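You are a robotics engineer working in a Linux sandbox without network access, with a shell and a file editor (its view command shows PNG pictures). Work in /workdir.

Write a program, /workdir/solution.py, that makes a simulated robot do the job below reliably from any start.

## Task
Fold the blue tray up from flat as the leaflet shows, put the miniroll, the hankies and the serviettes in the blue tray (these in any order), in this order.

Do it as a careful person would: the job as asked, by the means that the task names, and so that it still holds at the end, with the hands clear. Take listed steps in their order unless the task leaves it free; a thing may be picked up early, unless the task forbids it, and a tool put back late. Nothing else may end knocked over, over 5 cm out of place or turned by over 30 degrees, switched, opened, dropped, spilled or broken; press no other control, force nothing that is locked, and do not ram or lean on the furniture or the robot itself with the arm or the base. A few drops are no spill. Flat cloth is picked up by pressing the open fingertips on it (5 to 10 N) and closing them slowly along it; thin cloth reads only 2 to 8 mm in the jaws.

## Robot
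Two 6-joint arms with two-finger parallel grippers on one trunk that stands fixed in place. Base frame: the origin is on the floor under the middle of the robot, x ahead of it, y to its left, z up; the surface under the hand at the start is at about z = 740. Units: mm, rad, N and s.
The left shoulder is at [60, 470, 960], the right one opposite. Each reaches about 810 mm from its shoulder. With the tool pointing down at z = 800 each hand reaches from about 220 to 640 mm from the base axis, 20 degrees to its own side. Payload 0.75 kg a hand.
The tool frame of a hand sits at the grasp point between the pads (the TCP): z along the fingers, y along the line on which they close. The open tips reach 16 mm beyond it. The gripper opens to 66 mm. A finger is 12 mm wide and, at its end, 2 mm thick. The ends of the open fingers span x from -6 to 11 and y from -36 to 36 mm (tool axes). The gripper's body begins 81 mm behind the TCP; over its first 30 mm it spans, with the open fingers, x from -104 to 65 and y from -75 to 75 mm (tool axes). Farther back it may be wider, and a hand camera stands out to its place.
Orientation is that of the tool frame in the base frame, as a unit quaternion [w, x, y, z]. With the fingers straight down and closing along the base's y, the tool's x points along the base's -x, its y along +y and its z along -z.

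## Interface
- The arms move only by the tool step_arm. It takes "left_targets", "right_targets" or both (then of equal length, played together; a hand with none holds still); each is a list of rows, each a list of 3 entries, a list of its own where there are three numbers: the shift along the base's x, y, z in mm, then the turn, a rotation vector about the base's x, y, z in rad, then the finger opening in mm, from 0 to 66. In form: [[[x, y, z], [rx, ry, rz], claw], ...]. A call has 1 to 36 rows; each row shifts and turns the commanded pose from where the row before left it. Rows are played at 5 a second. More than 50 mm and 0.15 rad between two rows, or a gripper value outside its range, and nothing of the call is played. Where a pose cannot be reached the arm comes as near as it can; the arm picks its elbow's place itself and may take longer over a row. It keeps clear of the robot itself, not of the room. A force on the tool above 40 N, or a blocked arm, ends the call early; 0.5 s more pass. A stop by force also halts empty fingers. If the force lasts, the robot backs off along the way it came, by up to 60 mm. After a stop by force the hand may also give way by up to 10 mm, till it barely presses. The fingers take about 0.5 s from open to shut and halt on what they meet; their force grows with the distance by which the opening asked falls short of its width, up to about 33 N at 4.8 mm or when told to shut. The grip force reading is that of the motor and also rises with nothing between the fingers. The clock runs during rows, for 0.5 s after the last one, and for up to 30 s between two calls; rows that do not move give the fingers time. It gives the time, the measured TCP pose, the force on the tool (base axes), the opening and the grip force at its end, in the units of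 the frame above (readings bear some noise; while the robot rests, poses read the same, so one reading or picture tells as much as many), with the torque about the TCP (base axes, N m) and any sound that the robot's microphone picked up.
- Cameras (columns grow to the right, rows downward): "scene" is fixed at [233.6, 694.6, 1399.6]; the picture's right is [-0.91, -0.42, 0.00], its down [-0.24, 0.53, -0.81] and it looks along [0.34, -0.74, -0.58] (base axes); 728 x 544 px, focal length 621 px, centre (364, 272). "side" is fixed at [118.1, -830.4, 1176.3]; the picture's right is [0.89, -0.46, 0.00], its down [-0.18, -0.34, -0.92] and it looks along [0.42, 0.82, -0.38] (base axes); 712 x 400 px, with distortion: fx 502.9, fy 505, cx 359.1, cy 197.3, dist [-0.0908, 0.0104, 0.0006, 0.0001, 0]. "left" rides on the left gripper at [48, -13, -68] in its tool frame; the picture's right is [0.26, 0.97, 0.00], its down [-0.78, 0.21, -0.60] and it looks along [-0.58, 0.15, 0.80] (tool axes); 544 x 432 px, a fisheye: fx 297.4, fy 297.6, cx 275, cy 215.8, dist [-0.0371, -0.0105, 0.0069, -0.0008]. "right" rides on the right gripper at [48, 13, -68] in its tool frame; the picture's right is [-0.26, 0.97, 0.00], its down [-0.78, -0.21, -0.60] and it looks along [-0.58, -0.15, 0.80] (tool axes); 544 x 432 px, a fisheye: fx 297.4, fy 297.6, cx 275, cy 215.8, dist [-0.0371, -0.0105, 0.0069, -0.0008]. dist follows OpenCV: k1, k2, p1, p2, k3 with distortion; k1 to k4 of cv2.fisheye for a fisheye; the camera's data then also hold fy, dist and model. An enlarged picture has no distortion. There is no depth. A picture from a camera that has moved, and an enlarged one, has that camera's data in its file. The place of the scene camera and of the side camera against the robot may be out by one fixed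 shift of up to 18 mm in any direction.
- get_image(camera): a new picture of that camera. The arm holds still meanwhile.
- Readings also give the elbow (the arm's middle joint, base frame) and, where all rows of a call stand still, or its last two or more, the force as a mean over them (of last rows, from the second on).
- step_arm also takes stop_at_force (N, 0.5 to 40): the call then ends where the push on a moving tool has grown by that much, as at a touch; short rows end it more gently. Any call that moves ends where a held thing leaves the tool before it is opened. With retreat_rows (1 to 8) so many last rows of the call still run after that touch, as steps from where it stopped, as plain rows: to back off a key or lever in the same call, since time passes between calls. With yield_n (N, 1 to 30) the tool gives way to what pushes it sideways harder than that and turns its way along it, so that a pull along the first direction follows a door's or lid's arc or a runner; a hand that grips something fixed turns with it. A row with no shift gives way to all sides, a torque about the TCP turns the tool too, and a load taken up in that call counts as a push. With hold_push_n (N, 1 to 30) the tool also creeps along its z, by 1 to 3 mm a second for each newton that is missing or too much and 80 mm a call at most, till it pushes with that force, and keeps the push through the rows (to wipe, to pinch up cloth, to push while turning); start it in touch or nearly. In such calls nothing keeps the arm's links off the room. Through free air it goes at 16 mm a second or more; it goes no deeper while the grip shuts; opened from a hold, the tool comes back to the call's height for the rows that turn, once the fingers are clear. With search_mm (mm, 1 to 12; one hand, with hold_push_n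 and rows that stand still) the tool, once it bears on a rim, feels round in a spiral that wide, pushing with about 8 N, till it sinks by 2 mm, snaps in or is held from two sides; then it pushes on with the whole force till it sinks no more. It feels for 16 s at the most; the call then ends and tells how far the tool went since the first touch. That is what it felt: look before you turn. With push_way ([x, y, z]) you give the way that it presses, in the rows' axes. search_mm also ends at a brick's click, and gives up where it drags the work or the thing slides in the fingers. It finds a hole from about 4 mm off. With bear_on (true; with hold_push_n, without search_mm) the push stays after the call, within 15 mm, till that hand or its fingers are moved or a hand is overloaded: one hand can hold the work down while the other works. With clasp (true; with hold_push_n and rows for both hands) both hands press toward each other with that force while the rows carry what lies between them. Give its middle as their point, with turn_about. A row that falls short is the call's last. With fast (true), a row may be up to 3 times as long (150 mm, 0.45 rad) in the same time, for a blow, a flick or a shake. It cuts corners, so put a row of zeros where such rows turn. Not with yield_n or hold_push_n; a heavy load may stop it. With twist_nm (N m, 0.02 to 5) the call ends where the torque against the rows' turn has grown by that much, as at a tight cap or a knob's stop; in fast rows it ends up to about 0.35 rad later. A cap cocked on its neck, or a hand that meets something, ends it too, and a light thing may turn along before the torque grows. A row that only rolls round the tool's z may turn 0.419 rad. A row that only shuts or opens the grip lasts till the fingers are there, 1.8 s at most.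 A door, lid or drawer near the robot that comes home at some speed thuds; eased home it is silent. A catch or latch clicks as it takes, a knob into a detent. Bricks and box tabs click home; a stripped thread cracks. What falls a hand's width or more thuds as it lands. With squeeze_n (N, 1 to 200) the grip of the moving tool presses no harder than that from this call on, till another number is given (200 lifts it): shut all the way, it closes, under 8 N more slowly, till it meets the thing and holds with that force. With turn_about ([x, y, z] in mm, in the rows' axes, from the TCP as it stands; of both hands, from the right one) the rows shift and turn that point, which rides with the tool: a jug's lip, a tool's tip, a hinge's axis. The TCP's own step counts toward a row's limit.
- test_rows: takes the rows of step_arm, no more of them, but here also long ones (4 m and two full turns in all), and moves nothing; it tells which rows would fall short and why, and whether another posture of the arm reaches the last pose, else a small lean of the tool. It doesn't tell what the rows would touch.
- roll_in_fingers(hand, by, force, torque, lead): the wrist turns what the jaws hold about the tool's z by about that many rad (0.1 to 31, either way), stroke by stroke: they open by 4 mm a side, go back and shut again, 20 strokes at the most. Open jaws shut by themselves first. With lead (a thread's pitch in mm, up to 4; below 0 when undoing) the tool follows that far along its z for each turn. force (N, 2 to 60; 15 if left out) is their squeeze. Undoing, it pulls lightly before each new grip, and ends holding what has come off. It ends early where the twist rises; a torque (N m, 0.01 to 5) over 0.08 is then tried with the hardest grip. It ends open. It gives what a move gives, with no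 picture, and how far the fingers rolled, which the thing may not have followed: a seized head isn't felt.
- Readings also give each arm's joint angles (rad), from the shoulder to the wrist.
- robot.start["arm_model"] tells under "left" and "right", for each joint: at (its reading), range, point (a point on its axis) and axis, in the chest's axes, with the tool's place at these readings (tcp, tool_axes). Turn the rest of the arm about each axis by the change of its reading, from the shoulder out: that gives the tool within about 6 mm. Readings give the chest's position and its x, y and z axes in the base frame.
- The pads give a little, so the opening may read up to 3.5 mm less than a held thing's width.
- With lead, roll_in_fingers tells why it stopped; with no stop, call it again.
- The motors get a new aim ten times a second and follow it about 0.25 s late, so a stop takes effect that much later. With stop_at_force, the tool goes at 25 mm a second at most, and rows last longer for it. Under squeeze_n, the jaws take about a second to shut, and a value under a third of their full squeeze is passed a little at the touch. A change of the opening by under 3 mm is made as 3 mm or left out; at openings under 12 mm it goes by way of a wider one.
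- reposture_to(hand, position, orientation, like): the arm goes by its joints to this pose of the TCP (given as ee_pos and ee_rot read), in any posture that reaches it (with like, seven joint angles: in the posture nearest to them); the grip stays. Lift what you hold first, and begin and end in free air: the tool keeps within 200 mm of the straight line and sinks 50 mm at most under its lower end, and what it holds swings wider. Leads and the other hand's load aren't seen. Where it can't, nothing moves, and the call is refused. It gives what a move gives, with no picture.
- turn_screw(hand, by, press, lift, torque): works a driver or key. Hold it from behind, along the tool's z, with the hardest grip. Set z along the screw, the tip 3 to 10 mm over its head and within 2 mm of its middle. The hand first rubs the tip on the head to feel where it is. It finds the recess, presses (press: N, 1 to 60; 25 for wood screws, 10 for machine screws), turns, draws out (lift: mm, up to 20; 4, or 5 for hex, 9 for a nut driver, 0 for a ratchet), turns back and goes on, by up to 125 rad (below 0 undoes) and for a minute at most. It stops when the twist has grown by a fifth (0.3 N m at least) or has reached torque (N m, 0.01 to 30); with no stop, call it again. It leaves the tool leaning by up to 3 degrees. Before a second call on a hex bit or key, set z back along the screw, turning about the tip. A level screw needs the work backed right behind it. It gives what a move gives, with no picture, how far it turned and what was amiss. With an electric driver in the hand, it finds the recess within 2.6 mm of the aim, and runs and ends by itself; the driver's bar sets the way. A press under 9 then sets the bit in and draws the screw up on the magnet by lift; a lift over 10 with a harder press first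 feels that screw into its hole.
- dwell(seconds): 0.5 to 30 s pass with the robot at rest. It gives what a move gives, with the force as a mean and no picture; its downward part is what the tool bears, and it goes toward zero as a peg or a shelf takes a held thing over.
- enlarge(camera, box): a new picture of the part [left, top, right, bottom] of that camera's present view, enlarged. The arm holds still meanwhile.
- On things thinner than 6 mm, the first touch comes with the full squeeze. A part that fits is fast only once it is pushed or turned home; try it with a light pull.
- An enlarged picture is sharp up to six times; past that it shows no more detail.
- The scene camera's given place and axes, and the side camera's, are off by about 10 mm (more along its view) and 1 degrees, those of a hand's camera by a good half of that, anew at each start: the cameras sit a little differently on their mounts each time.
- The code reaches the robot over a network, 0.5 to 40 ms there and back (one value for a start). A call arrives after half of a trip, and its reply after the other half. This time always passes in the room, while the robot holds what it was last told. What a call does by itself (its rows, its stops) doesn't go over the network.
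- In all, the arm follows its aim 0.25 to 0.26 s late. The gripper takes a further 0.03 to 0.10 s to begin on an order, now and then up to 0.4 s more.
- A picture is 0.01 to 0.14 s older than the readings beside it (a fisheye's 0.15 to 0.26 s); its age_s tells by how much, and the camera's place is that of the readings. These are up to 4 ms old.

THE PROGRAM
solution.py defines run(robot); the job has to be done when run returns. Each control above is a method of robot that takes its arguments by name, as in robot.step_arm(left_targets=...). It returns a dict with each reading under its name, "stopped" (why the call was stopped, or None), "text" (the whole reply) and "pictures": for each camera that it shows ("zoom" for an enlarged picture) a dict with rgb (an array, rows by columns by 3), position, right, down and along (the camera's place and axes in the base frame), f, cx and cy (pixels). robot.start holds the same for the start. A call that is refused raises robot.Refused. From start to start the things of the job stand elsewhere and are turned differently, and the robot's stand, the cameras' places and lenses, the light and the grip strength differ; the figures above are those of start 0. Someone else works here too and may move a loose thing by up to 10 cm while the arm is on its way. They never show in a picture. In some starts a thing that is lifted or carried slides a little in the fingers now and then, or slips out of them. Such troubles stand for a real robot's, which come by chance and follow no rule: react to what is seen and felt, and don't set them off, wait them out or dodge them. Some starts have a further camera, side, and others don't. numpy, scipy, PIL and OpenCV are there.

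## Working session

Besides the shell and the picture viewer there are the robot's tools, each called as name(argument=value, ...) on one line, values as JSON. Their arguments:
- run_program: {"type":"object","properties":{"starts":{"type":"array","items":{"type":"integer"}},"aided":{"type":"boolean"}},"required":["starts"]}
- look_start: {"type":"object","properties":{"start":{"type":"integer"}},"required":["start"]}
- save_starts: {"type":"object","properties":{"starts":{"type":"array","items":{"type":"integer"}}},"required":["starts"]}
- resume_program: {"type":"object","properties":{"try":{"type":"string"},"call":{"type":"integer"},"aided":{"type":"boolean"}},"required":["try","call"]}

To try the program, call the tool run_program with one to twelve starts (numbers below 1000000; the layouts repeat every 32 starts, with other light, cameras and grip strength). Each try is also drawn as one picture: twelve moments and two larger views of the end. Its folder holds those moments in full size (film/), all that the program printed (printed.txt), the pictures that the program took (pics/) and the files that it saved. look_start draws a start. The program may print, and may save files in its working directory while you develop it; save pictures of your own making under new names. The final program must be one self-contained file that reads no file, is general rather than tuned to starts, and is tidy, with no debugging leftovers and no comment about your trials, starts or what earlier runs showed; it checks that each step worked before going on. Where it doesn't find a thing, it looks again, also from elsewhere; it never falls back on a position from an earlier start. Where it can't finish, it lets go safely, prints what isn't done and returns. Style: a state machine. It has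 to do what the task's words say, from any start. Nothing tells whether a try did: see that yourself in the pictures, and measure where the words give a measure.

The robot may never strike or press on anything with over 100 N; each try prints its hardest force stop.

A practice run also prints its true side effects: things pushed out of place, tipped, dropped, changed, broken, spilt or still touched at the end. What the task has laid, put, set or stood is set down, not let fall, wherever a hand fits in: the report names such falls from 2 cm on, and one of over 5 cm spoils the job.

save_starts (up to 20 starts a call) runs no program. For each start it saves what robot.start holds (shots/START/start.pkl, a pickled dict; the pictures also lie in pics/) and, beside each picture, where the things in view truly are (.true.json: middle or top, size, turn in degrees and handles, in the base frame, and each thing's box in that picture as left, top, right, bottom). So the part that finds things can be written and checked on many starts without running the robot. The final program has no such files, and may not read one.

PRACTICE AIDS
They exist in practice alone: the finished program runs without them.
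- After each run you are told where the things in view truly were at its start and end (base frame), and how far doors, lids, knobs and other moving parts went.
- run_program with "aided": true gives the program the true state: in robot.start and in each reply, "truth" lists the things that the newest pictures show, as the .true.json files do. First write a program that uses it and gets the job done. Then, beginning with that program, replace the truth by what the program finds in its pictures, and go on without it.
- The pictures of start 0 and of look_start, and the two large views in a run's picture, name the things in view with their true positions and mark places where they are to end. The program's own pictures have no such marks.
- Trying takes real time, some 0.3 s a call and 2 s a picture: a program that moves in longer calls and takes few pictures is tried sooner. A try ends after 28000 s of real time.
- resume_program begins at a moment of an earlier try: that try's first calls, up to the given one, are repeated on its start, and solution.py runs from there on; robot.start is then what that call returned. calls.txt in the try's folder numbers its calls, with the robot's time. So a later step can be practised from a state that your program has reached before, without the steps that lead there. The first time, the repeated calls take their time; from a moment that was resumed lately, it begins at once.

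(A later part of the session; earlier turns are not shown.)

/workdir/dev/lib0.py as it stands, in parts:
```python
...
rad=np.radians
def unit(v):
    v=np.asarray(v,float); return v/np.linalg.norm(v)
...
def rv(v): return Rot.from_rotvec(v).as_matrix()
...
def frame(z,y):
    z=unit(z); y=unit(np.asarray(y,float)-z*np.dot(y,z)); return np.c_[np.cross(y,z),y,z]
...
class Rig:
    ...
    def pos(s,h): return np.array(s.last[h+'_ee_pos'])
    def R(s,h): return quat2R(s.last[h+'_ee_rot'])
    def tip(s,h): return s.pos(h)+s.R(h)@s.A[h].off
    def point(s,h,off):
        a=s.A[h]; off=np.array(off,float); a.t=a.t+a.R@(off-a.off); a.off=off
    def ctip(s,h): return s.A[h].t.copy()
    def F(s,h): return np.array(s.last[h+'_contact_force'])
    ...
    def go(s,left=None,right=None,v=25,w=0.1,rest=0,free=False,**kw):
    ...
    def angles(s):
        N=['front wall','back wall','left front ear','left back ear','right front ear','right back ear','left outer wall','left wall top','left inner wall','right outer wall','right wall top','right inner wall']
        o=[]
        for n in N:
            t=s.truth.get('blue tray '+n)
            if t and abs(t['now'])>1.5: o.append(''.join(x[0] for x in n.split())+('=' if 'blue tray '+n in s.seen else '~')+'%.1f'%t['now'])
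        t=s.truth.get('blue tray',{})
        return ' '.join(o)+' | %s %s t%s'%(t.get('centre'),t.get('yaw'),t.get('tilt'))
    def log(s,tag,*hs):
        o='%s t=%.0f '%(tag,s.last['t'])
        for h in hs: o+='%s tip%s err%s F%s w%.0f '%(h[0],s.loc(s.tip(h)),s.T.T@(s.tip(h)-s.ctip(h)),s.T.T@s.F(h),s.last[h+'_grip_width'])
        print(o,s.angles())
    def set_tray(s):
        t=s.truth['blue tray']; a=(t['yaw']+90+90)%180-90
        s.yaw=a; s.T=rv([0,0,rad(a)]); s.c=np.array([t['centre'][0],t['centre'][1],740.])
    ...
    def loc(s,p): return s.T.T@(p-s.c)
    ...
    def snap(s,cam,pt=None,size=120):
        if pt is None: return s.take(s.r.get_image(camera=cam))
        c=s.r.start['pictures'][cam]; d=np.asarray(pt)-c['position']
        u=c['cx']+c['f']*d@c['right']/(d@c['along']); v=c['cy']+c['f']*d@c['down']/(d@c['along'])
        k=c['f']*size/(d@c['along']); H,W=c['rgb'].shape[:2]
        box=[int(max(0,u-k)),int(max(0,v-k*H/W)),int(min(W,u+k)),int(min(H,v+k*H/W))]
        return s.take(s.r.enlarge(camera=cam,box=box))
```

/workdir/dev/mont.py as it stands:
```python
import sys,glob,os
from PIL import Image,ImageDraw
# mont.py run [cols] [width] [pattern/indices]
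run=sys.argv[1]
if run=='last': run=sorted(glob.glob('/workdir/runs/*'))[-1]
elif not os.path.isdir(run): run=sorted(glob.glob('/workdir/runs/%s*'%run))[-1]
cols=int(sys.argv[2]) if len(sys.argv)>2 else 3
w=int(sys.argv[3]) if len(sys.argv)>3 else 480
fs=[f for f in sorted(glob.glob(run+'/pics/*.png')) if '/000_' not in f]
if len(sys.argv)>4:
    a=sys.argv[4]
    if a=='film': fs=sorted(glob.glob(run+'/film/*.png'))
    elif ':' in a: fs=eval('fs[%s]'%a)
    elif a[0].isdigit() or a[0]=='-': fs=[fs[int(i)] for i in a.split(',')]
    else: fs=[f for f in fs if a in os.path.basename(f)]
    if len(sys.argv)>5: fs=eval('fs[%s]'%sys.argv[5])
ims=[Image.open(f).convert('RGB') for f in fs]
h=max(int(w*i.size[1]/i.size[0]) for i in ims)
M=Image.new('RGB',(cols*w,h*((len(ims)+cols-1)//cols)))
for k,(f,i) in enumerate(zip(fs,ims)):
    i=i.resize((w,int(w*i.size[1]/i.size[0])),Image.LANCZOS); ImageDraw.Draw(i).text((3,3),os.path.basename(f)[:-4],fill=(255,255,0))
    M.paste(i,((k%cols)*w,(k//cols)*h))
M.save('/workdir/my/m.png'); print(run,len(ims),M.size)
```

View /workdir/my/m.png

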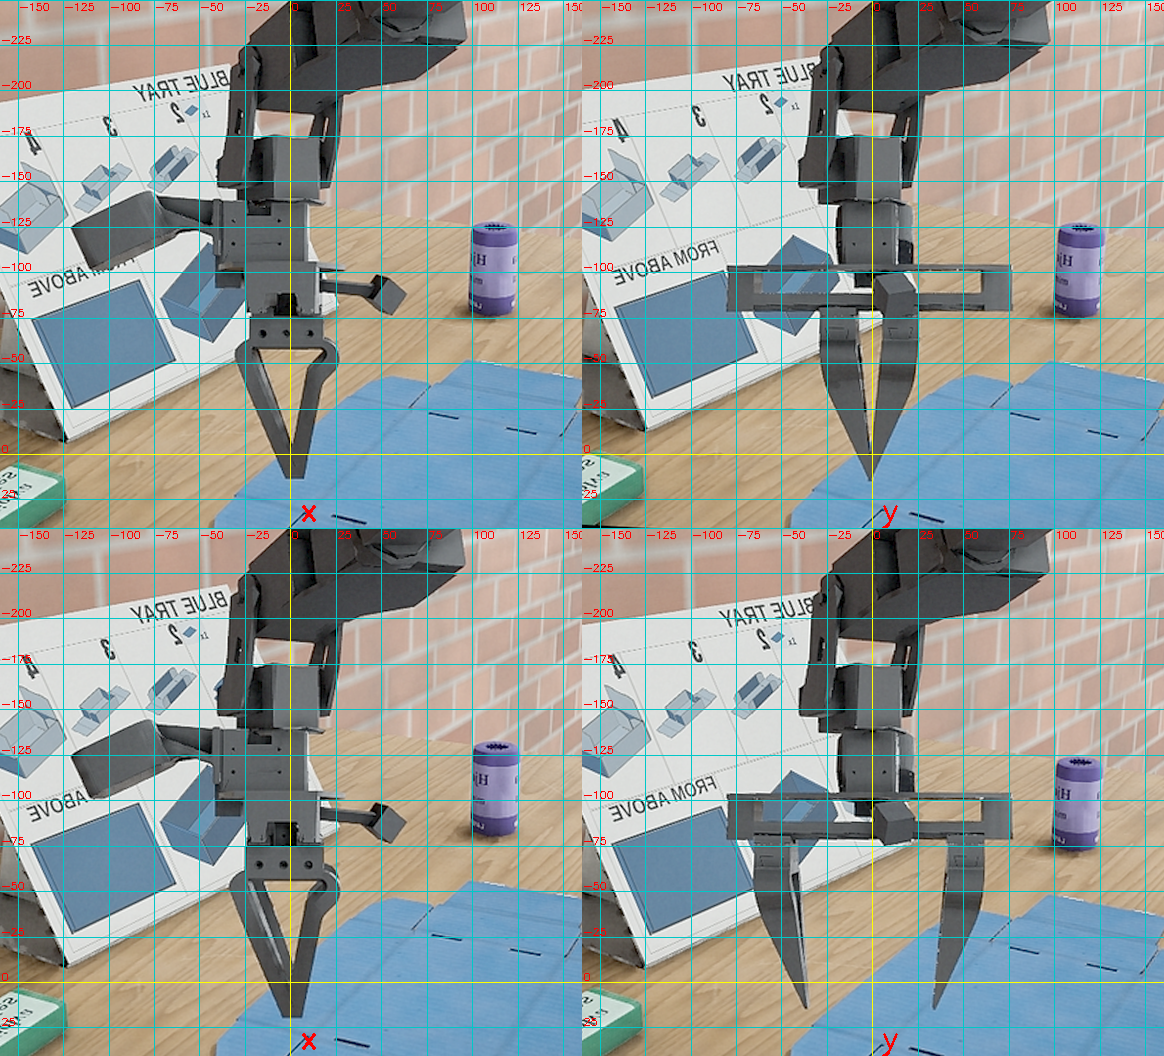

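```bash
cd /workdir
cat > dev/ops.py <<'E'
X_,Y_,Z=np.eye(3)
OTHER={'left':'right','right':'left'}; SIDE={'left':1,'right':-1}
def post(g,a,b,xh):
    z=unit([np.tan(rad(a)),np.tan(rad(b)),-1]); return g.T@frame(z,np.cross(z,xh))
def vee(g,h,b,a=0): return post(g,a,-SIDE[h]*b,-SIDE[h]*Y_)
def land(g,h,p,press):
    g.go(**{h:[(p+Z*25,)]},free=True,v=20)
    g.go(**{h:[(p+Z*9,)]},free=True,v=6)
    g.go(**{h:[(p-Z*3,)]},v=2)
    g.go(**{h:[(None,None,None,-Z*press/2)]},rest=1)
def hold(g,h,x,y,b,press=16):
    g.point(h,[0,0,16]); p=g.P(x,y,3+6*np.sin(rad(b)))
    t=g.ctip(h); top=max(t[2],850)
    g.go(**{h:[([t[0],t[1],top],),([p[0],p[1],top],vee(g,h,b),0,[0,0,0])]},v=35,w=.14)
    land(g,h,p,press); g.log('hold',h); g.set_tray()
def unhold(g,h):
    g.go(**{h:[(None,None,None,[0,0,0]),(g.ctip(h)+Z*12,)]},v=6)
    g.go(**{h:[(g.ctip(h)+Z*100,),(g.P(0,SIDE[h]*260,150),)]},v=35)
def crease(g,h,E,az,b,top,xh,N=9,press=20,gap=4):
    P=g.P; D=g.T@np.array([np.cos(rad(az)),np.sin(rad(az)),0]); E=P(E[0],E[1],0)
    R0=post(g,0,-SIDE[h]*b,xh); sg=np.sign(R0[:,1]@D)
    RR=lambda a: rv(np.cross(Z,D)*rad(a))@R0
    oa,ob=np.array([0,-sg*33,16]),np.array([0,sg*33,16])
    g.point(h,oa); A=E-D*gap+Z*6*np.sin(rad(b)); r=-7
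    t=g.ctip(h); top_=max(t[2],850)
    g.go(**{h:[([t[0],t[1],top_],),([A[0],A[1],top_],RR(r),66,[0,0,0])]},v=35,w=.14)
    land(g,h,A,press)
    zs=lambda: np.array([(g.pos(h)+g.R(h)@o)[2]-740 for o in (oa,ob)])
    tq=lambda: np.array(g.last[h+'_ft_torque'])@np.cross(Z,D)
    z0=zs(); o='z%s q%.2f'%(z0,tq())
    for i in range(8):
        r+=1.5; g.go(**{h:[(None,RR(r))]},rest=1); z1=zs(); o+=' | %.1f z%s q%.2f F%.0f'%(r,z1,tq(),g.F(h)[2])
        d=z1-z0; z0=z1
        if i and d[1]>-.7: break
    print(o)
    g.go(**{h:[(None,None,0)]},squeeze_n=N); g.log('shut',h)
    g.point(h,ob)
    for a in (12,25,top):
        g.go(**{h:[(None,RR(a))]},w=.04); g.log('roll%d'%a,h)
    g.go(**{h:[(None,None,66,[0,0,0])]},squeeze_n=200)
    g.go(**{h:[(g.ctip(h)+Z*8,),(g.ctip(h)+Z*110,RR(10))]},v=20); g.log('creased')
def sweep(g,h,sx,y,b,last=172):
    P=g.P; g.point(h,[0,0,16]); R=vee(g,h,b)
    at=lambda r,a:P(sx*(66.5+r*np.cos(rad(a))),y,1.4+r*np.sin(rad(a)))
    o=P(sx*146,y,5); t=g.ctip(h); top=max(t[2],850)
    g.go(**{h:[([t[0],t[1],top],),([o[0],o[1],top],R,0,[0,0,0])]},v=35,w=.14)
    g.go(**{h:[(o+Z*25,)]},free=True); g.go(**{h:[(o+Z*3,)]},free=True,v=6)
    g.go(**{h:[(o,),(at(62,4),),(at(56,14),),(at(52,28),),(at(48,45),)]},v=5); g.log('sweep45',h)
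    g.go(**{h:[(at(45,a),) for a in (60,75,90)]},v=7); g.log('sweep90',h)
    g.go(**{h:[(at(45,a),) for a in (105,120,135)]},v=7); g.log('sweep135',h)
    g.go(**{h:[(at(45,150),),(at(45,160),),(at(45,last),)]},v=5); g.log('sweepend',h)
    g.go(**{h:[(at(45,a),) for a in (150,130,110,90,70)]+[(at(50,55),),(at(120,70),)]},v=14); g.log('swept'); g.set_tray()
def ear(g,h,sx,b,last=115,z=42,r=38):
    P=g.P; g.point(h,[0,0,16]); R=vee(g,h,b); sy=SIDE[h]
    at=lambda r,a,z=z:P(sx*(66.5-r*np.sin(rad(a))),sy*(105+r*np.cos(rad(a))),z)
    o=P(sx*112,sy*(105+r),z); t=g.ctip(h); top=max(t[2],850)
    g.go(**{h:[([t[0],t[1],top],),([o[0],o[1],top],R,0,[0,0,0]),(o,)]},v=35,w=.14,free=True)
    g.go(**{h:[(at(r,a),) for a in (0,20,40,60)]},v=8); g.log('ear60',h)
    g.go(**{h:[(at(r,a),) for a in np.linspace(75,last,4)]},v=8); g.log('earend',h)
    g.go(**{h:[(at(r,a),) for a in (90,65,40,20)]+[(at(r,20,110),)]},v=14); g.log('eared'); g.set_tray()
E
cat > dev/mk.sh <<'E'
#!/bin/bash
cat /workdir/dev/lib0.py /workdir/dev/ops.py "$1" > /workdir/solution.py
E
cat > dev/e8.py <<'E'
def run(robot):
    g=Rig(robot); g.set_tray()
    g.go(left=[(g.P(0,260,200),)])
    hold(g,'right',0,0,20)
    g.go(right=[(g.ctip('right')+[-14,30,0],)],v=6); g.log('drag','right'); unhold(g,'right'); g.set_tray()
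    crease(g,'left',(-130.5,85),0,6,38,-Y_); g.set_tray()
    crease(g,'left',(130.5,88),180,14,38,-Y_); g.set_tray()
    g.go(left=[(g.P(-100,200,150),)])
    hold(g,'right',30,-10,22)
    sweep(g,'left',-1,70,22)
    g.snap('side',g.P(0,0,0),250)
    g.go(right=[(None,None,None,[0,0,0]),(g.ctip('right')+Z*30,)],left=[(g.P(0,200,150),)]); g.set_tray()
    hold(g,'right',-28,0,22)
    sweep(g,'left',1,85,27)
    g.snap('side',g.P(0,0,0),250)
    ear(g,'left',-1,10); ear(g,'left',1,10)
    g.snap('side',g.P(0,0,0),250); g.snap('scene',g.P(0,0,0),250)
E
dev/mk.sh dev/e8.py
```

```text
(no output)
```

run_program(starts=[0], aided=true)

```text
start 0: the program ran to its end; ended at 133 s after 78 calls; force stops 0; side effects: smp tray is still touched; picture: runs/019_start0/film.png
truly, at the start (base frame, mm): blue tray middle [428.0, -38.0, 741.0], turned -92.0 degrees; miniroll middle [532.0, 359.0, 789.0], turned -37.0 degrees; blue tray inside top [432.0, -38.0, 743.0], turned -92.0 degrees; hankies middle [681.0, -271.0, 753.0], turned 89.0 degrees; serviettes middle [589.0, -413.0, 758.0], turned 93.0 degrees; blue tray left front ear middle [338.0, 101.0, 741.0], turned to 0.0 degrees (shut 90.0, open 0.0); blue tray right wall top middle [421.0, -212.0, 741.0], turned to 0.0 degrees (shut 90.0, open 0.0); blue tray right front ear middle [326.0, -168.0, 741.0], turned to 0.0 degrees (shut 90.0, open 0.0); blue tray right outer wall middle [422.0, -177.0, 741.0], turned to 0.0 degrees (shut 90.0, open 0.0); blue tray left wall top middle [436.0, 137.0, 741.0], turned to 0.0 degrees (shut 90.0, open 0.0); blue tray right inner wall middle [419.0, -247.0, 741.0], turned to 0.0 degrees (shut 90.0, open 0.0); blue tray left outer wall middle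 [434.0, 102.0, 741.0], turned to 0.0 degrees (shut 90.0, open 0.0); blue tray left inner wall middle [437.0, 171.0, 741.0], turned to 0.0 degrees (shut 90.0, open 0.0); blue tray front wall middle [330.0, -33.0, 741.0], turned to 0.0 degrees (shut 90.0, open 0.0); blue tray right back ear middle [519.0, -176.0, 741.0], turned to 0.0 degrees (shut 90.0, open 0.0); blue tray left back ear middle [531.0, 93.0, 741.0], turned to 0.0 degrees (shut 90.0, open 0.0)
truly, at the end (base frame, mm): blue tray middle [572.0, -11.0, 741.0], turned -90.0 degrees; miniroll middle [532.0, 359.0, 789.0], turned -37.0 degrees; blue tray inside top [576.0, -11.0, 743.0], turned -90.0 degrees; hankies middle [681.0, -271.0, 753.0], turned 89.0 degrees; serviettes middle [589.0, -413.0, 758.0], turned 93.0 degrees; blue tray left inner wall middle [574.0, 198.0, 743.0], turned to 0.9 degrees (shut 90.0, open 0.0); blue tray left wall top middle [573.0, 164.0, 742.0], turned to 0.8 degrees (shut 90.0, open 0.0); blue tray front wall middle [474.0, -10.0, 742.0], turned to 0.0 degrees (shut 90.0, open 0.0); blue tray right outer wall middle [571.0, -151.0, 742.0], turned to 0.4 degrees (shut 90.0, open 0.0); blue tray left outer wall middle [573.0, 129.0, 742.0], turned to 0.0 degrees (shut 90.0, open 0.0); blue tray left back ear middle [670.0, 123.0, 743.0], turned to 1.0 degrees (shut 90.0, open 0.0); blue tray right front ear middle [475.0, -145.0, 742.0], turned to 0.1 degrees (shut 90.0, open 0.0); blue tray right wall top middle [571.0, -186.0, 742.0], turned to -0.2 degrees (shut 90.0, open 0.0); blue tray back wall middle [670.0, -12.0, 742.0], turned to 1.1 degrees (shut 90.0, open 0.0); blue tray right back ear middle [668.0, -147.0, 742.0], turned to -0.1 degrees (shut 90.0,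 open 0.0); blue tray right inner wall middle [571.0, -220.0, 742.0], turned to -0.3 degrees (shut 90.0, open 0.0)
truly, parts that move: blue tray left front ear turns from 90 (shut) to 0 (open) degrees: 0 at the start, 0 to 9.2 on the way, 0.9 at the end; blue tray right wall top turns from 90 (shut) to 0 (open) degrees: 0 at the start, -0.5 to 0 on the way, -0.2 at the end; blue tray right front ear turns from 90 (shut) to 0 (open) degrees: 0 at the start, 0 to 0.4 on the way, 0.1 at the end; blue tray right outer wall turns from 90 (shut) to 0 (open) degrees: 0 at the start, 0 to 0.4 on the way, 0.4 at the end; blue tray left wall top turns from 90 (shut) to 0 (open) degrees: 0 at the start, 0 to 1.1 on the way, 0.8 at the end; blue tray right inner wall turns from 90 (shut) to 0 (open) degrees: 0 at the start, -0.5 to 0 on the way, -0.3 at the end; blue tray left outer wall turns from 90 (shut) to 0 (open) degrees: 0 at the start, 0 to 8.5 on the way, 0 at the end; blue tray left inner wall turns from 90 (shut) to 0 (open) degrees: 0 at the start, 0 to 1.2 on the way, 0.9 at the end
as the arm can: row 4 (row 4: joint 2 at its end (1 is at the shoulder); short by 20.0 mm and 0.0 rad)
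   !! right hand out of reach, approached as far as the arm can: row 1 (row 1: joint 2 at its end (1 is at the shoulder); short by 24.0 mm and 0.017 rad)
   !! right hand out of reach, approached as far as the arm can: row 1 (row 1: joint 2 at its end (1 is at the shoulder); short by 23.0 mm and 0.0 rad)
   !! right hand out of reach, approached as far as the arm can: row 3 (row 3: joint 2 at its end (1 is at the shoulder); short by 12.0 mm and 0.035 rad)
hold t=102 r tip[-23.9 -44.8   4.1] err[  4.1 -44.8   1.8] F[11.3  6.9  6. ] w0   | [572.0, -11.0, 741.0] -90.0 t0
   !! left hand out of reach, approached as far as the arm can: row 3 (row 3: the arm is stretched; short by 8.0 mm and 0.0 rad)
   !! left hand out of reach, approached as far as the arm can: row 1 (row 1: joint 2 at its end (1 is at the shoulder); short by 47.0 mm and 0.035 rad)
   !! left hand out of reach, approached as far as the arm can: row 1 (row 1: joint 2 at its end (1 is at the shoulder); short by 50.0 mm and 0.035 rad)
sweep45 t=106 l tip[ 48.  158.8  68.6] err[-52.4  73.8  33.2] F[-27.2  10.4   6.8] w0   | [572.0, -11.0, 741.0] -90.0 t0
sweep90 t=108 l tip[ 30.3 152.1  41.6] err[-36.2  67.1  -4.8] F[18.3 -7.3 -3.2] w0   | [572.0, -11.0, 741.0] -90.0 t0
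sweep135 t=110 l tip[ 25.5 140.1  28.6] err[-9.2 55.1 -4.6] F[ 8.6 -3.6  0.2] w0   | [572.0, -11.0, 741.0] -90.0 t0
sweepend t=112 l tip[ 22.1 133.3  10.1] err[ 0.1 48.3  2.4] F[-0.3  0.4  2.7] w0   | [572.0, -11.0, 741.0] -90.0 t0
swept t=116   | [572.0, -11.0, 741.0] -90.0 t0
ear60 t=121 l tip[-32.3 137.5  40.5] err[ 1.3 13.5 -1.5] F[-12.8   7.4   0.8] w0   | [572.0, -11.0, 741.0] -90.0 t0
earend t=124 l tip[-29.2 101.6  41. ] err[ 2.8 12.7 -1. ] F[-14.4  10.9   0.7] w0   | [572.0, -11.0, 741.0] -90.0 t0
eared t=126   | [572.0, -11.0, 741.0] -90.0 t0
   !! left hand out of reach, approached as far as the arm can: row 1 (row 1: joint 2 at its end (1 is at the shoulder); short by 50.0 mm and 0.017 rad)
ear60 t=129 l tip[ 41.9 194.9  55.9] err[ 8.3 70.9 13.9] F[-26.2  12.9   7. ] w0   | [572.0, -11.0, 741.0] -90.0 t0
earend t=132 l tip[ 20.8 170.5  28.1] err[-11.3  81.5 -13.9] F[-14.5   6.3   1.8] w0   | [572.0, -11.0, 741.0] -90.0 t0
   !! left hand out of reach, approached as far as the arm can: row 7 (row 7: joint 2 at its end (1 is at the shoulder); short by 12.0 mm and 0.017 rad)
eared t=133   | [572.0, -11.0, 741.0] -90.0 t0
```

```bash
cd /workdir; head -22 runs/019*/printed.txt; python3 dev/mont.py last 2 600
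```

```text
hold t=12 r tip[0.4 0.2 3.2] err[0.4 0.2 1.1] F[ 2.6  2.5 22.4] w0   | [429.0, -36.0, 741.0] -92.0 t0
drag t=14 r tip[ 2.7 10.2  2.6] err[ 18.6 -17.3   0.6] F[ -7.1 -15.9  23.2] w0   | [434.0, -25.0, 741.0] -93.0 t0
z[-0.6  7.8] q1.04 | -5.5 z[-0.7  5.8] q0.72 F26 | -4.0 z[-0.7  4.1] q0.67 F25 | -2.5 z[-0.8  2. ] q-0.05 F25 | -1.0 z[0.3 1.7] q-0.89 F26
shut t=38 l tip[-132.1   86.1    0.3] err[2.4 1.1 2.6] F[-8.8  8.2 25.5] w61   | [433.0, -20.0, 742.0] -93.0 t0
roll12 t=40 l tip[-65.9  86.1   1.3] err[2.6 1.1 2.5] F[-6.2  5.8 21.3] w61  fw=13.2 | [433.0, -20.0, 741.0] -93.0 t0
roll25 t=41 l tip[-59.   87.8  -4.6] err[ 9.5  2.8 -3.3] F[-0.9  0.3 16.3] w37   | [430.0, -18.0, 742.0] -92.0 t0
roll38 t=43 l tip[-60.8  94.6 -15.6] err[  7.7   9.6 -14.4] F[-4.2  4.  10.8] w10   | [421.0, -11.0, 742.0] -92.0 t0
creased t=47   | [430.0, -22.0, 869.0] -93.0 t17
   !! left hand out of reach, approached as far as the arm can: row 7 (row 7: joint 2 at its end (1 is at the shoulder); short by 11.0 mm and 0.017 rad)
   !! left hand out of reach, approached as far as the arm can: row 1 (row 1: joint 2 at its end (1 is at the shoulder); short by 19.0 mm and 0.017 rad)
   !! left hand out of reach, approached as far as the arm can: row 1 (row 1: joint 2 at its end (1 is at the shoulder); short by 20.0 mm and 0.017 rad)
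z[ 4.4 13. ] q0.19 | -5.5 z[ 4.1 12.4] q0.07 F14 | -4.0 z[ 3.2 10.1] q0.18 F19 | -2.5 z[3.8 9.8] q0.25 F10
shut t=61 l tip[114.   97.1  -0.1] err[-20.5   9.1   1.5] F[-7.   4.   4.9] w0  fw=3.4 bw=2.3 | [583.0, -19.0, 745.0] -92.0 t3
roll12 t=63 l tip[45.9 98.5 -2.1] err[-22.6  10.5  -3.4] F[11.1 -7.8  0.2] w0  fw=2.1 bw=1.9 | [580.0, -17.0, 744.0] -92.0 t2
roll25 t=64 l tip[ 40.8 101.3  -7.5] err[-27.8  13.3  -8.8] F[ 9.1 -7.3 -2.9] w0   | [575.0, -13.0, 741.0] -91.0 t0
roll38 t=66 l tip[ 40.4 103.2 -11.8] err[-28.2  15.2 -13.2] F[ 7.1 -6.1 -5.8] w0   | [574.0, -12.0, 741.0] -91.0 t0
creased t=69   | [572.0, -11.0, 742.0] -90.0 t0
   !! right hand out of reach, approached as far as the arm can: row 9 (row 9: the arm is stretched; short by 6.0 mm and 0.0 rad)
   !! right hand out of reach, approached as far as the arm can: row 1 (row 1: joint 2 at its end (1 is at the shoulder); short by 47.0 mm and 0.017 rad)
   !! right hand out of reach, approached as far as the arm can: row 1 (row 1: joint 2 at its end (1 is at the shoulder); short by 49.0 mm and 0.017 rad)
hold t=78 r tip[-10.6 -76.5   6.2] err[-40.6 -66.5   4. ] F[ 7.3  3.7 -0.7] w0   | [572.0, -11.0, 742.0] -90.0 t0
sweep45 t=86 l tip[-96.7  67.5  39. ] err[ 3.8 -2.5  3.6] F[-9.4  7.   2.2] w0   | [572.0, -11.0, 742.0] -90.0 t0
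/workdir/runs/019_start0 4 (1200, 896)
```

View /workdir/my/m.png

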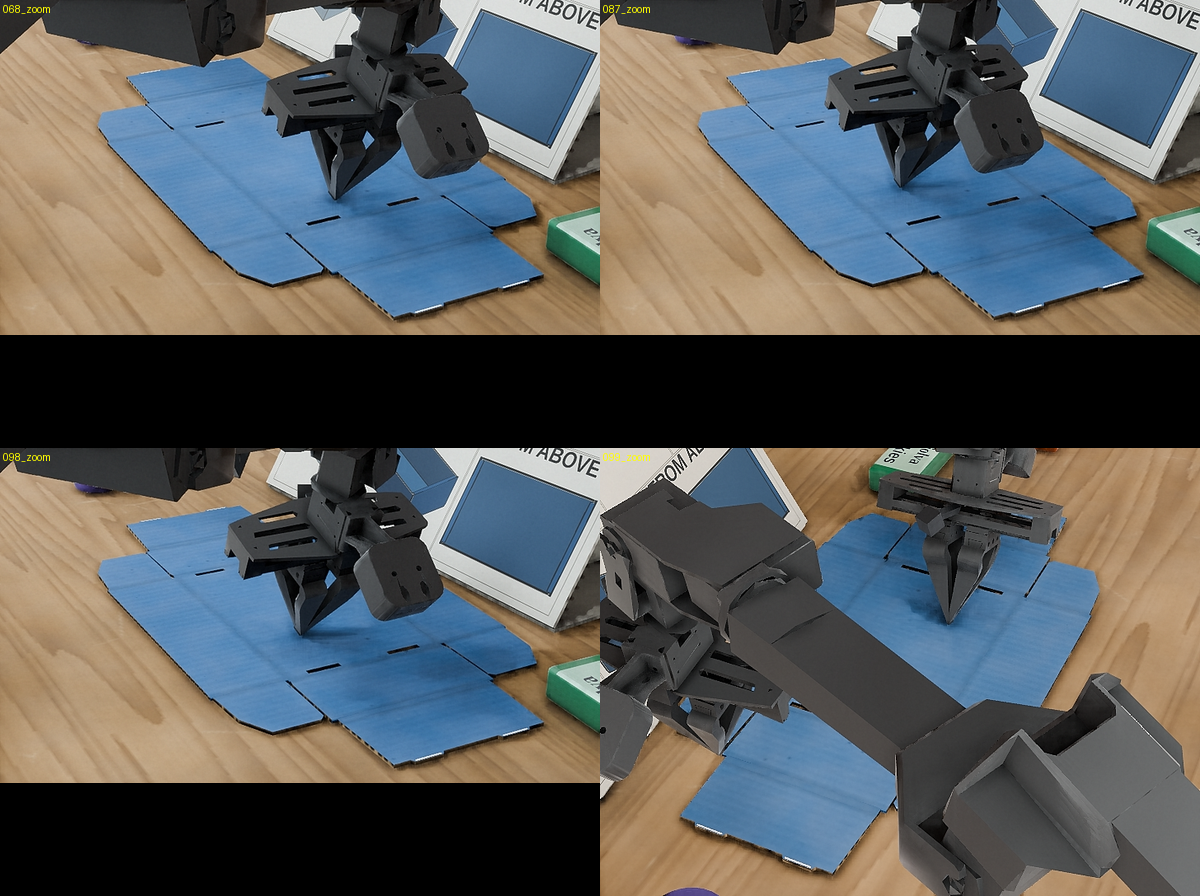

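```bash
cd /workdir; python3 - <<'E'
s=open('dev/ops.py').read()
a=s.index('    z0=zs(); o='); b=s.index('    g.go(**{h:[(None,None,66,[0,0,0])]},squeeze_n=200)')
s=s[:a]+'''    z0=zs(); q0=tq(); o='z%s q%.2f'%(z0,q0); zA=z0[0]
    for i in range(14):
        r+=1.; g.go(**{h:[(None,RR(r))]}); z1=zs(); o+=' | %.1f z%s q%.2f'%(r,z1,tq())
        d=z1-z0; z0=z1
        if i==0: q0=tq(); zA=z1[0]
        elif tq()<q0-.45 or d[1]>-.5: break
    for i in range(4):
        if z0[0]-zA<.3: break
        r-=.5; g.go(**{h:[(None,RR(r))]}); z0=zs(); o+=' | %.1f z%s q%.2f'%(r,z0,tq())
    print(o)
    g.go(**{h:[(None,None,40)]},squeeze_n=N); g.log('shut',h)
    g.point(h,ob); o=''
    for a in (8,16,24,32,top):
        g.go(**{h:[(None,RR(a))]},w=.04); o+=' | %d w%.1f F%.0f %s'%(a,g.last[h+'_grip_width'],g.F(h)[2],g.angles().split('|')[0])
        if g.last[h+'_grip_width']<45: break
    print(o)
'''+s[b:]
open('dev/ops.py','w').write(s)
E
cat > dev/e8.py <<'E'
def run(robot):
    g=Rig(robot); g.set_tray()
    g.go(left=[(g.P(0,260,200),)])
    crease(g,'right',(-130.5,-70),0,3,40,Y_); g.set_tray()
    crease(g,'right',(130.5,-75),180,14,40,Y_); g.set_tray()
    g.go(right=[(g.P(-100,-200,150),)])
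    hold(g,'left',25,20,28)
    sweep(g,'right',-1,-60,18)
    g.snap('scene',g.P(0,0,0),250)
    g.go(left=[(None,None,None,[0,0,0]),(g.ctip('left')+Z*30,)],right=[(g.P(0,-200,150),)]); g.set_tray()
    hold(g,'left',-28,10,22)
    sweep(g,'right',1,-75,25)
    g.snap('scene',g.P(0,0,0),250)
    ear(g,'right',-1,10); ear(g,'right',1,10)
    g.snap('side',g.P(0,0,0),250); g.snap('scene',g.P(0,0,0),250)
E
dev/mk.sh dev/e8.py
```

```text
(no output)
```

run_program(starts=[0], aided=true)

```text
start 0: the program ran to its end; ended at 133 s after 73 calls; force stops 0; side effects: smp tray is still touched; picture: runs/020_start0/film.png
truly, at the start (base frame, mm): blue tray middle [428.0, -38.0, 741.0], turned -92.0 degrees; miniroll middle [532.0, 359.0, 789.0], turned -37.0 degrees; blue tray inside top [432.0, -38.0, 743.0], turned -92.0 degrees; hankies middle [681.0, -271.0, 753.0], turned 89.0 degrees; serviettes middle [589.0, -413.0, 758.0], turned 93.0 degrees; blue tray left front ear middle [338.0, 101.0, 741.0], turned to 0.0 degrees (shut 90.0, open 0.0); blue tray right wall top middle [421.0, -212.0, 741.0], turned to 0.0 degrees (shut 90.0, open 0.0); blue tray right front ear middle [326.0, -168.0, 741.0], turned to 0.0 degrees (shut 90.0, open 0.0); blue tray right outer wall middle [422.0, -177.0, 741.0], turned to 0.0 degrees (shut 90.0, open 0.0); blue tray left wall top middle [436.0, 137.0, 741.0], turned to 0.0 degrees (shut 90.0, open 0.0); blue tray right inner wall middle [419.0, -247.0, 741.0], turned to 0.0 degrees (shut 90.0, open 0.0); blue tray left outer wall middle [434.0, 102.0, 741.0], turned to 0.0 degrees (shut 90.0, open 0.0); blue tray left inner wall middle [437.0, 171.0, 741.0], turned to 0.0 degrees (shut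 90.0, open 0.0); blue tray front wall middle [330.0, -33.0, 741.0], turned to 0.0 degrees (shut 90.0, open 0.0); blue tray right back ear middle [519.0, -176.0, 741.0], turned to 0.0 degrees (shut 90.0, open 0.0); blue tray left back ear middle [531.0, 93.0, 741.0], turned to 0.0 degrees (shut 90.0, open 0.0)
truly, at the end (base frame, mm): blue tray middle [424.0, -34.0, 741.0], turned -95.0 degrees; miniroll middle [532.0, 359.0, 789.0], turned -37.0 degrees; blue tray inside top [428.0, -34.0, 743.0], turned -95.0 degrees; hankies middle [681.0, -271.0, 753.0], turned 89.0 degrees; serviettes middle [589.0, -413.0, 758.0], turned 93.0 degrees; blue tray front wall middle [326.0, -26.0, 742.0], turned to 0.2 degrees (shut 90.0, open 0.0); blue tray left outer wall middle [435.0, 106.0, 742.0], turned to 0.3 degrees (shut 90.0, open 0.0); blue tray back wall middle [522.0, -42.0, 745.0], turned to 7.0 degrees (shut 90.0, open 0.0); blue tray right back ear middle [509.0, -176.0, 745.0], turned to 0.0 degrees (shut 90.0, open 0.0); blue tray right outer wall middle [413.0, -173.0, 742.0], turned to 0.1 degrees (shut 90.0, open 0.0); blue tray left front ear middle [338.0, 108.0, 742.0], turned to 0.1 degrees (shut 90.0, open 0.0); blue tray right wall top middle [410.0, -208.0, 742.0], turned to -0.0 degrees (shut 90.0, open 0.0); blue tray right inner wall middle [407.0, -242.0, 742.0], turned to -0.0 degrees (shut 90.0, open 0.0); blue tray left wall top middle [438.0, 141.0, 742.0], turned to -0.1 degrees (shut 90.0, open 0.0); blue tray left back ear middle [531.0, 93.0, 745.0], turned to 0.1 degrees (shut 90.0, open 0.0); blue tray right front ear middle [317.0, -160.0, 742.0], turned to 0.1 degrees (shut 90.0, open 0.0)
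truly, parts that move: blue tray left front ear turns from 90 (shut) to 0 (open) degrees: 0 at the start, 0 to 0.1 on the way, 0.1 at the end; blue tray right wall top turns from 90 (shut) to 0 (open) degrees: 0 at the start, 0 to 0 on the way, -0 at the end; blue tray right front ear turns from 90 (shut) to 0 (open) degrees: 0 at the start, 0 to 0.1 on the way, 0.1 at the end; blue tray right outer wall turns from 90 (shut) to 0 (open) degrees: 0 at the start, 0 to 0.3 on the way, 0.1 at the end; blue tray left wall top turns from 90 (shut) to 0 (open) degrees: 0 at the start, -0.1 to 0 on the way, -0.1 at the end; blue tray right inner wall turns from 90 (shut) to 0 (open) degrees: 0 at the start, 0 to 0 on the way, -0 at the end; blue tray left outer wall turns from 90 (shut) to 0 (open) degrees: 0 at the start, 0 to 0.3 on the way, 0.3 at the end; blue tray left inner wall turns from 90 (shut) to 0 (open) degrees: 0 at the start, 0 to 0 on the way, -0 at the end
   | [428.0, -37.0, 742.0] -92.0 t0
 | 8 w60.8 F21 fw=9.9  | 16 w46.2 F17   | 24 w41.2 F18  
creased t=30   | [429.0, -36.0, 741.0] -93.0 t0
z[0.3 7.8] q0.54 | -6.0 z[0.8 7. ] q0.34 | -5.0 z[0.7 5.7] q0.33 | -4.0 z[0.6 4.5] q0.33 | -3.0 z[0.7 3.4] q0.25 | -2.0 z[0.7 2.8] q-0.71
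shut t=47 r tip[133.1 -78.2   0.5] err[-1.4 -3.2  2. ] F[-2.8 -3.5 16.7] w61   | [429.0, -36.0, 742.0] -93.0 t0
   !! stopped in row 4 (right hand): the held thing left the tool; the commanded pose is now the measured one
 | 8 w61.1 F18 bw=9.7  | 16 w61.1 F17 bw=17.5  | 24 w42.2 F3 bw=3.0 
creased t=55  bw=3.9 | [427.0, -34.0, 741.0] -94.0 t0
hold t=67 l tip[26.7 17.8  3.5] err[ 1.7 -2.2  0.6] F[-5.2  2.8 18.5] w0  bw=3.9 | [427.0, -35.0, 741.0] -94.0 t0
sweep45 t=76 r tip[-99.6 -56.6  36.4] err[0.9 3.4 1.1] F[-0.3 -0.1 -6.4] w0  bw=4.0 | [427.0, -35.0, 741.0] -94.0 t0
sweep90 t=78 r tip[-66.1 -58.   46.8] err[0.4 2.  0.4] F[-4.6 -6.7  2.1] w0  bw=4.0 | [427.0, -35.0, 741.0] -94.0 t0
sweep135 t=79 r tip[-33.5 -58.   32.7] err[ 1.2  2.  -0.5] F[-6.1 -5.1  1.9] w0  bw=4.0 | [427.0, -35.0, 741.0] -94.0 t0
sweepend t=81 r tip[-20.6 -56.5   7.3] err[ 1.3  3.5 -0.3] F[-5.  -5.6  2.6] w0  bw=4.0 | [427.0, -35.0, 741.0] -94.0 t0
swept t=85  bw=4.0 | [427.0, -35.0, 741.0] -94.0 t0
hold t=94 l tip[-26.3   8.7   3. ] err[ 1.7 -1.3  0.8] F[-1.5 -0.4 14.6] w0  bw=4.0 | [426.0, -34.0, 741.0] -94.0 t0
sweep45 t=102 r tip[102.8 -75.2  33.1] err[ 2.4 -0.2 -2.2] F[12.   8.2 -4.7] w0  bw=7.1 | [424.0, -34.0, 741.0] -95.0 t0
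sweep90 t=104 r tip[ 68.8 -74.7  44.9] err[ 2.3  0.3 -1.5] F[10.2  6.9 -4.5] w0  bw=7.1 | [424.0, -34.0, 741.0] -95.0 t0
sweep135 t=106 r tip[ 36.1 -75.1  33.7] err[ 1.4 -0.1  0.5] F[ 7.9  5.6 -3.8] w0  bw=7.1 | [424.0, -34.0, 741.0] -95.0 t0
sweepend t=108 r tip[ 22.8 -75.7  10.8] err[ 0.9 -0.7  3.2] F[2.7 0.9 3.6] w0  bw=7.1 | [424.0, -34.0, 741.0] -95.0 t0
swept t=112  bw=7.1 | [424.0, -34.0, 741.0] -95.0 t0
ear60 t=118 r tip[ -31.5 -123.4   44.4] err[2.1 0.6 2.4] F[-5.2 -4.7  1.6] w0  bw=7.1 | [424.0, -34.0, 741.0] -95.0 t0
earend t=120 r tip[-31.5 -87.6  43.2] err[0.6 1.3 1.2] F[-5.8 -7.2  1.3] w0  bw=7.1 | [424.0, -34.0, 741.0] -95.0 t0
eared t=122  bw=7.0 | [424.0, -34.0, 741.0] -95.0 t0
ear60 t=128 r tip[  32.7 -121.7   41.8] err[-0.9  2.3 -0.2] F[ 8.1  6.  -3.9] w0  bw=7.0 | [424.0, -34.0, 741.0] -95.0 t0
earend t=130 r tip[ 32.1 -85.6  44.3] err[0.  3.3 2.3] F[-7.6 -6.9  1.1] w0  bw=7.0 | [424.0, -34.0, 741.0] -95.0 t0
eared t=133  bw=7.0 | [424.0, -34.0, 741.0] -95.0 t0
```

```bash
cd /workdir; head -8 runs/020*/printed.txt; python3 dev/mont.py last 2 500
```

```text
z[-0.9  7.1] q0.77 | -6.0 z[-1.2  5.6] q0.68 | -5.0 z[-1.2  4.6] q0.62 | -4.0 z[-1.   3.5] q0.64 | -3.0 z[-0.9  2.4] q0.62 | -2.0 z[-1.   1.5] q-0.63
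shut t=22 r tip[-132.1  -70.5   -0.8] err[ 2.4 -0.5  1.9] F[-6.5 -6.1 23.8] w61   | [428.0, -37.0, 742.0] -92.0 t0
 | 8 w60.8 F21 fw=9.9  | 16 w46.2 F17   | 24 w41.2 F18  
creased t=30   | [429.0, -36.0, 741.0] -93.0 t0
z[0.3 7.8] q0.54 | -6.0 z[0.8 7. ] q0.34 | -5.0 z[0.7 5.7] q0.33 | -4.0 z[0.6 4.5] q0.33 | -3.0 z[0.7 3.4] q0.25 | -2.0 z[0.7 2.8] q-0.71
shut t=47 r tip[133.1 -78.2   0.5] err[-1.4 -3.2  2. ] F[-2.8 -3.5 16.7] w61   | [429.0, -36.0, 742.0] -93.0 t0
   !! stopped in row 4 (right hand): the held thing left the tool; the commanded pose is now the measured one
 | 8 w61.1 F18 bw=9.7  | 16 w61.1 F17 bw=17.5  | 24 w42.2 F3 bw=3.0 
/workdir/runs/020_start0 4 (1000, 746)
```

View /workdir/my/m.png

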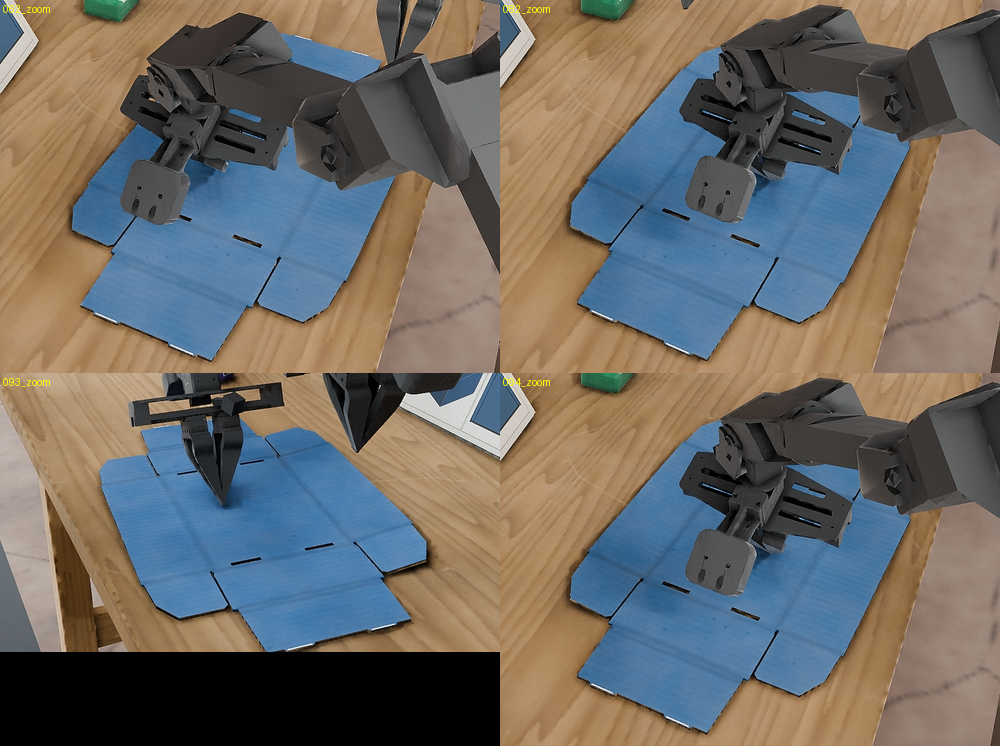

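```bash
cd /workdir; python3 - <<'E'
s=open('dev/ops.py').read()
s=s.replace("def crease(g,h,E,az,b,top,xh,N=9,press=20,gap=4):","def crease(g,h,E,az,b,top,xh,N=9,press=20,gap=4,bias=0,back=0,step=4):")
s=s.replace("    print(o)\n    g.go(**{h:[(None,None,40)]},squeeze_n=N); g.log('shut',h)",
"    if back: r-=back; g.go(**{h:[(None,RR(r))]}); o+=' | %.1f z%s q%.2f'%(r,zs(),tq())\n    print(o[-90:])\n    g.go(**{h:[(None,None,40,-Z*press/2+D*bias)]},squeeze_n=N); g.log('N%d p%d b%d shut'%(N,press,bias),h)")
s=s.replace("for a in (8,16,24,32,top):","for a in range(4,top+1,step):")
s=s.replace("o+=' | %d w%.1f F%.0f %s'%(a,g.last[h+'_grip_width'],g.F(h)[2],g.angles().split('|')[0])","o+='\\n   %d w%.1f f%.0f F%.0f,%.0f q%.2f B%s %s'%(a,g.last[h+'_grip_width'],g.last[h+'_finger_force'],g.F(h)@D,g.F(h)[2],tq(),g.loc(g.tip(h)),g.angles())")
s=s.replace("r=-7\n","r=-5.5\n")
open('dev/ops.py','w').write(s)
E
cat > dev/e8.py <<'E'
def run(robot):
    g=Rig(robot); g.set_tray()
    g.go(left=[(g.P(0,260,200),)])
    crease(g,'right',(-130.5,-70),0,3,40,Y_,N=15,press=26,bias=3,back=.4); g.set_tray()
    crease(g,'right',(130.5,-75),180,14,40,Y_,N=9,press=20,bias=4,back=.4); g.set_tray()
    crease(g,'right',(0,-240),90,0,40,X_,N=9,press=20,bias=0,back=.4); g.set_tray()
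E
dev/mk.sh dev/e8.py
```

```text
(no output)
```

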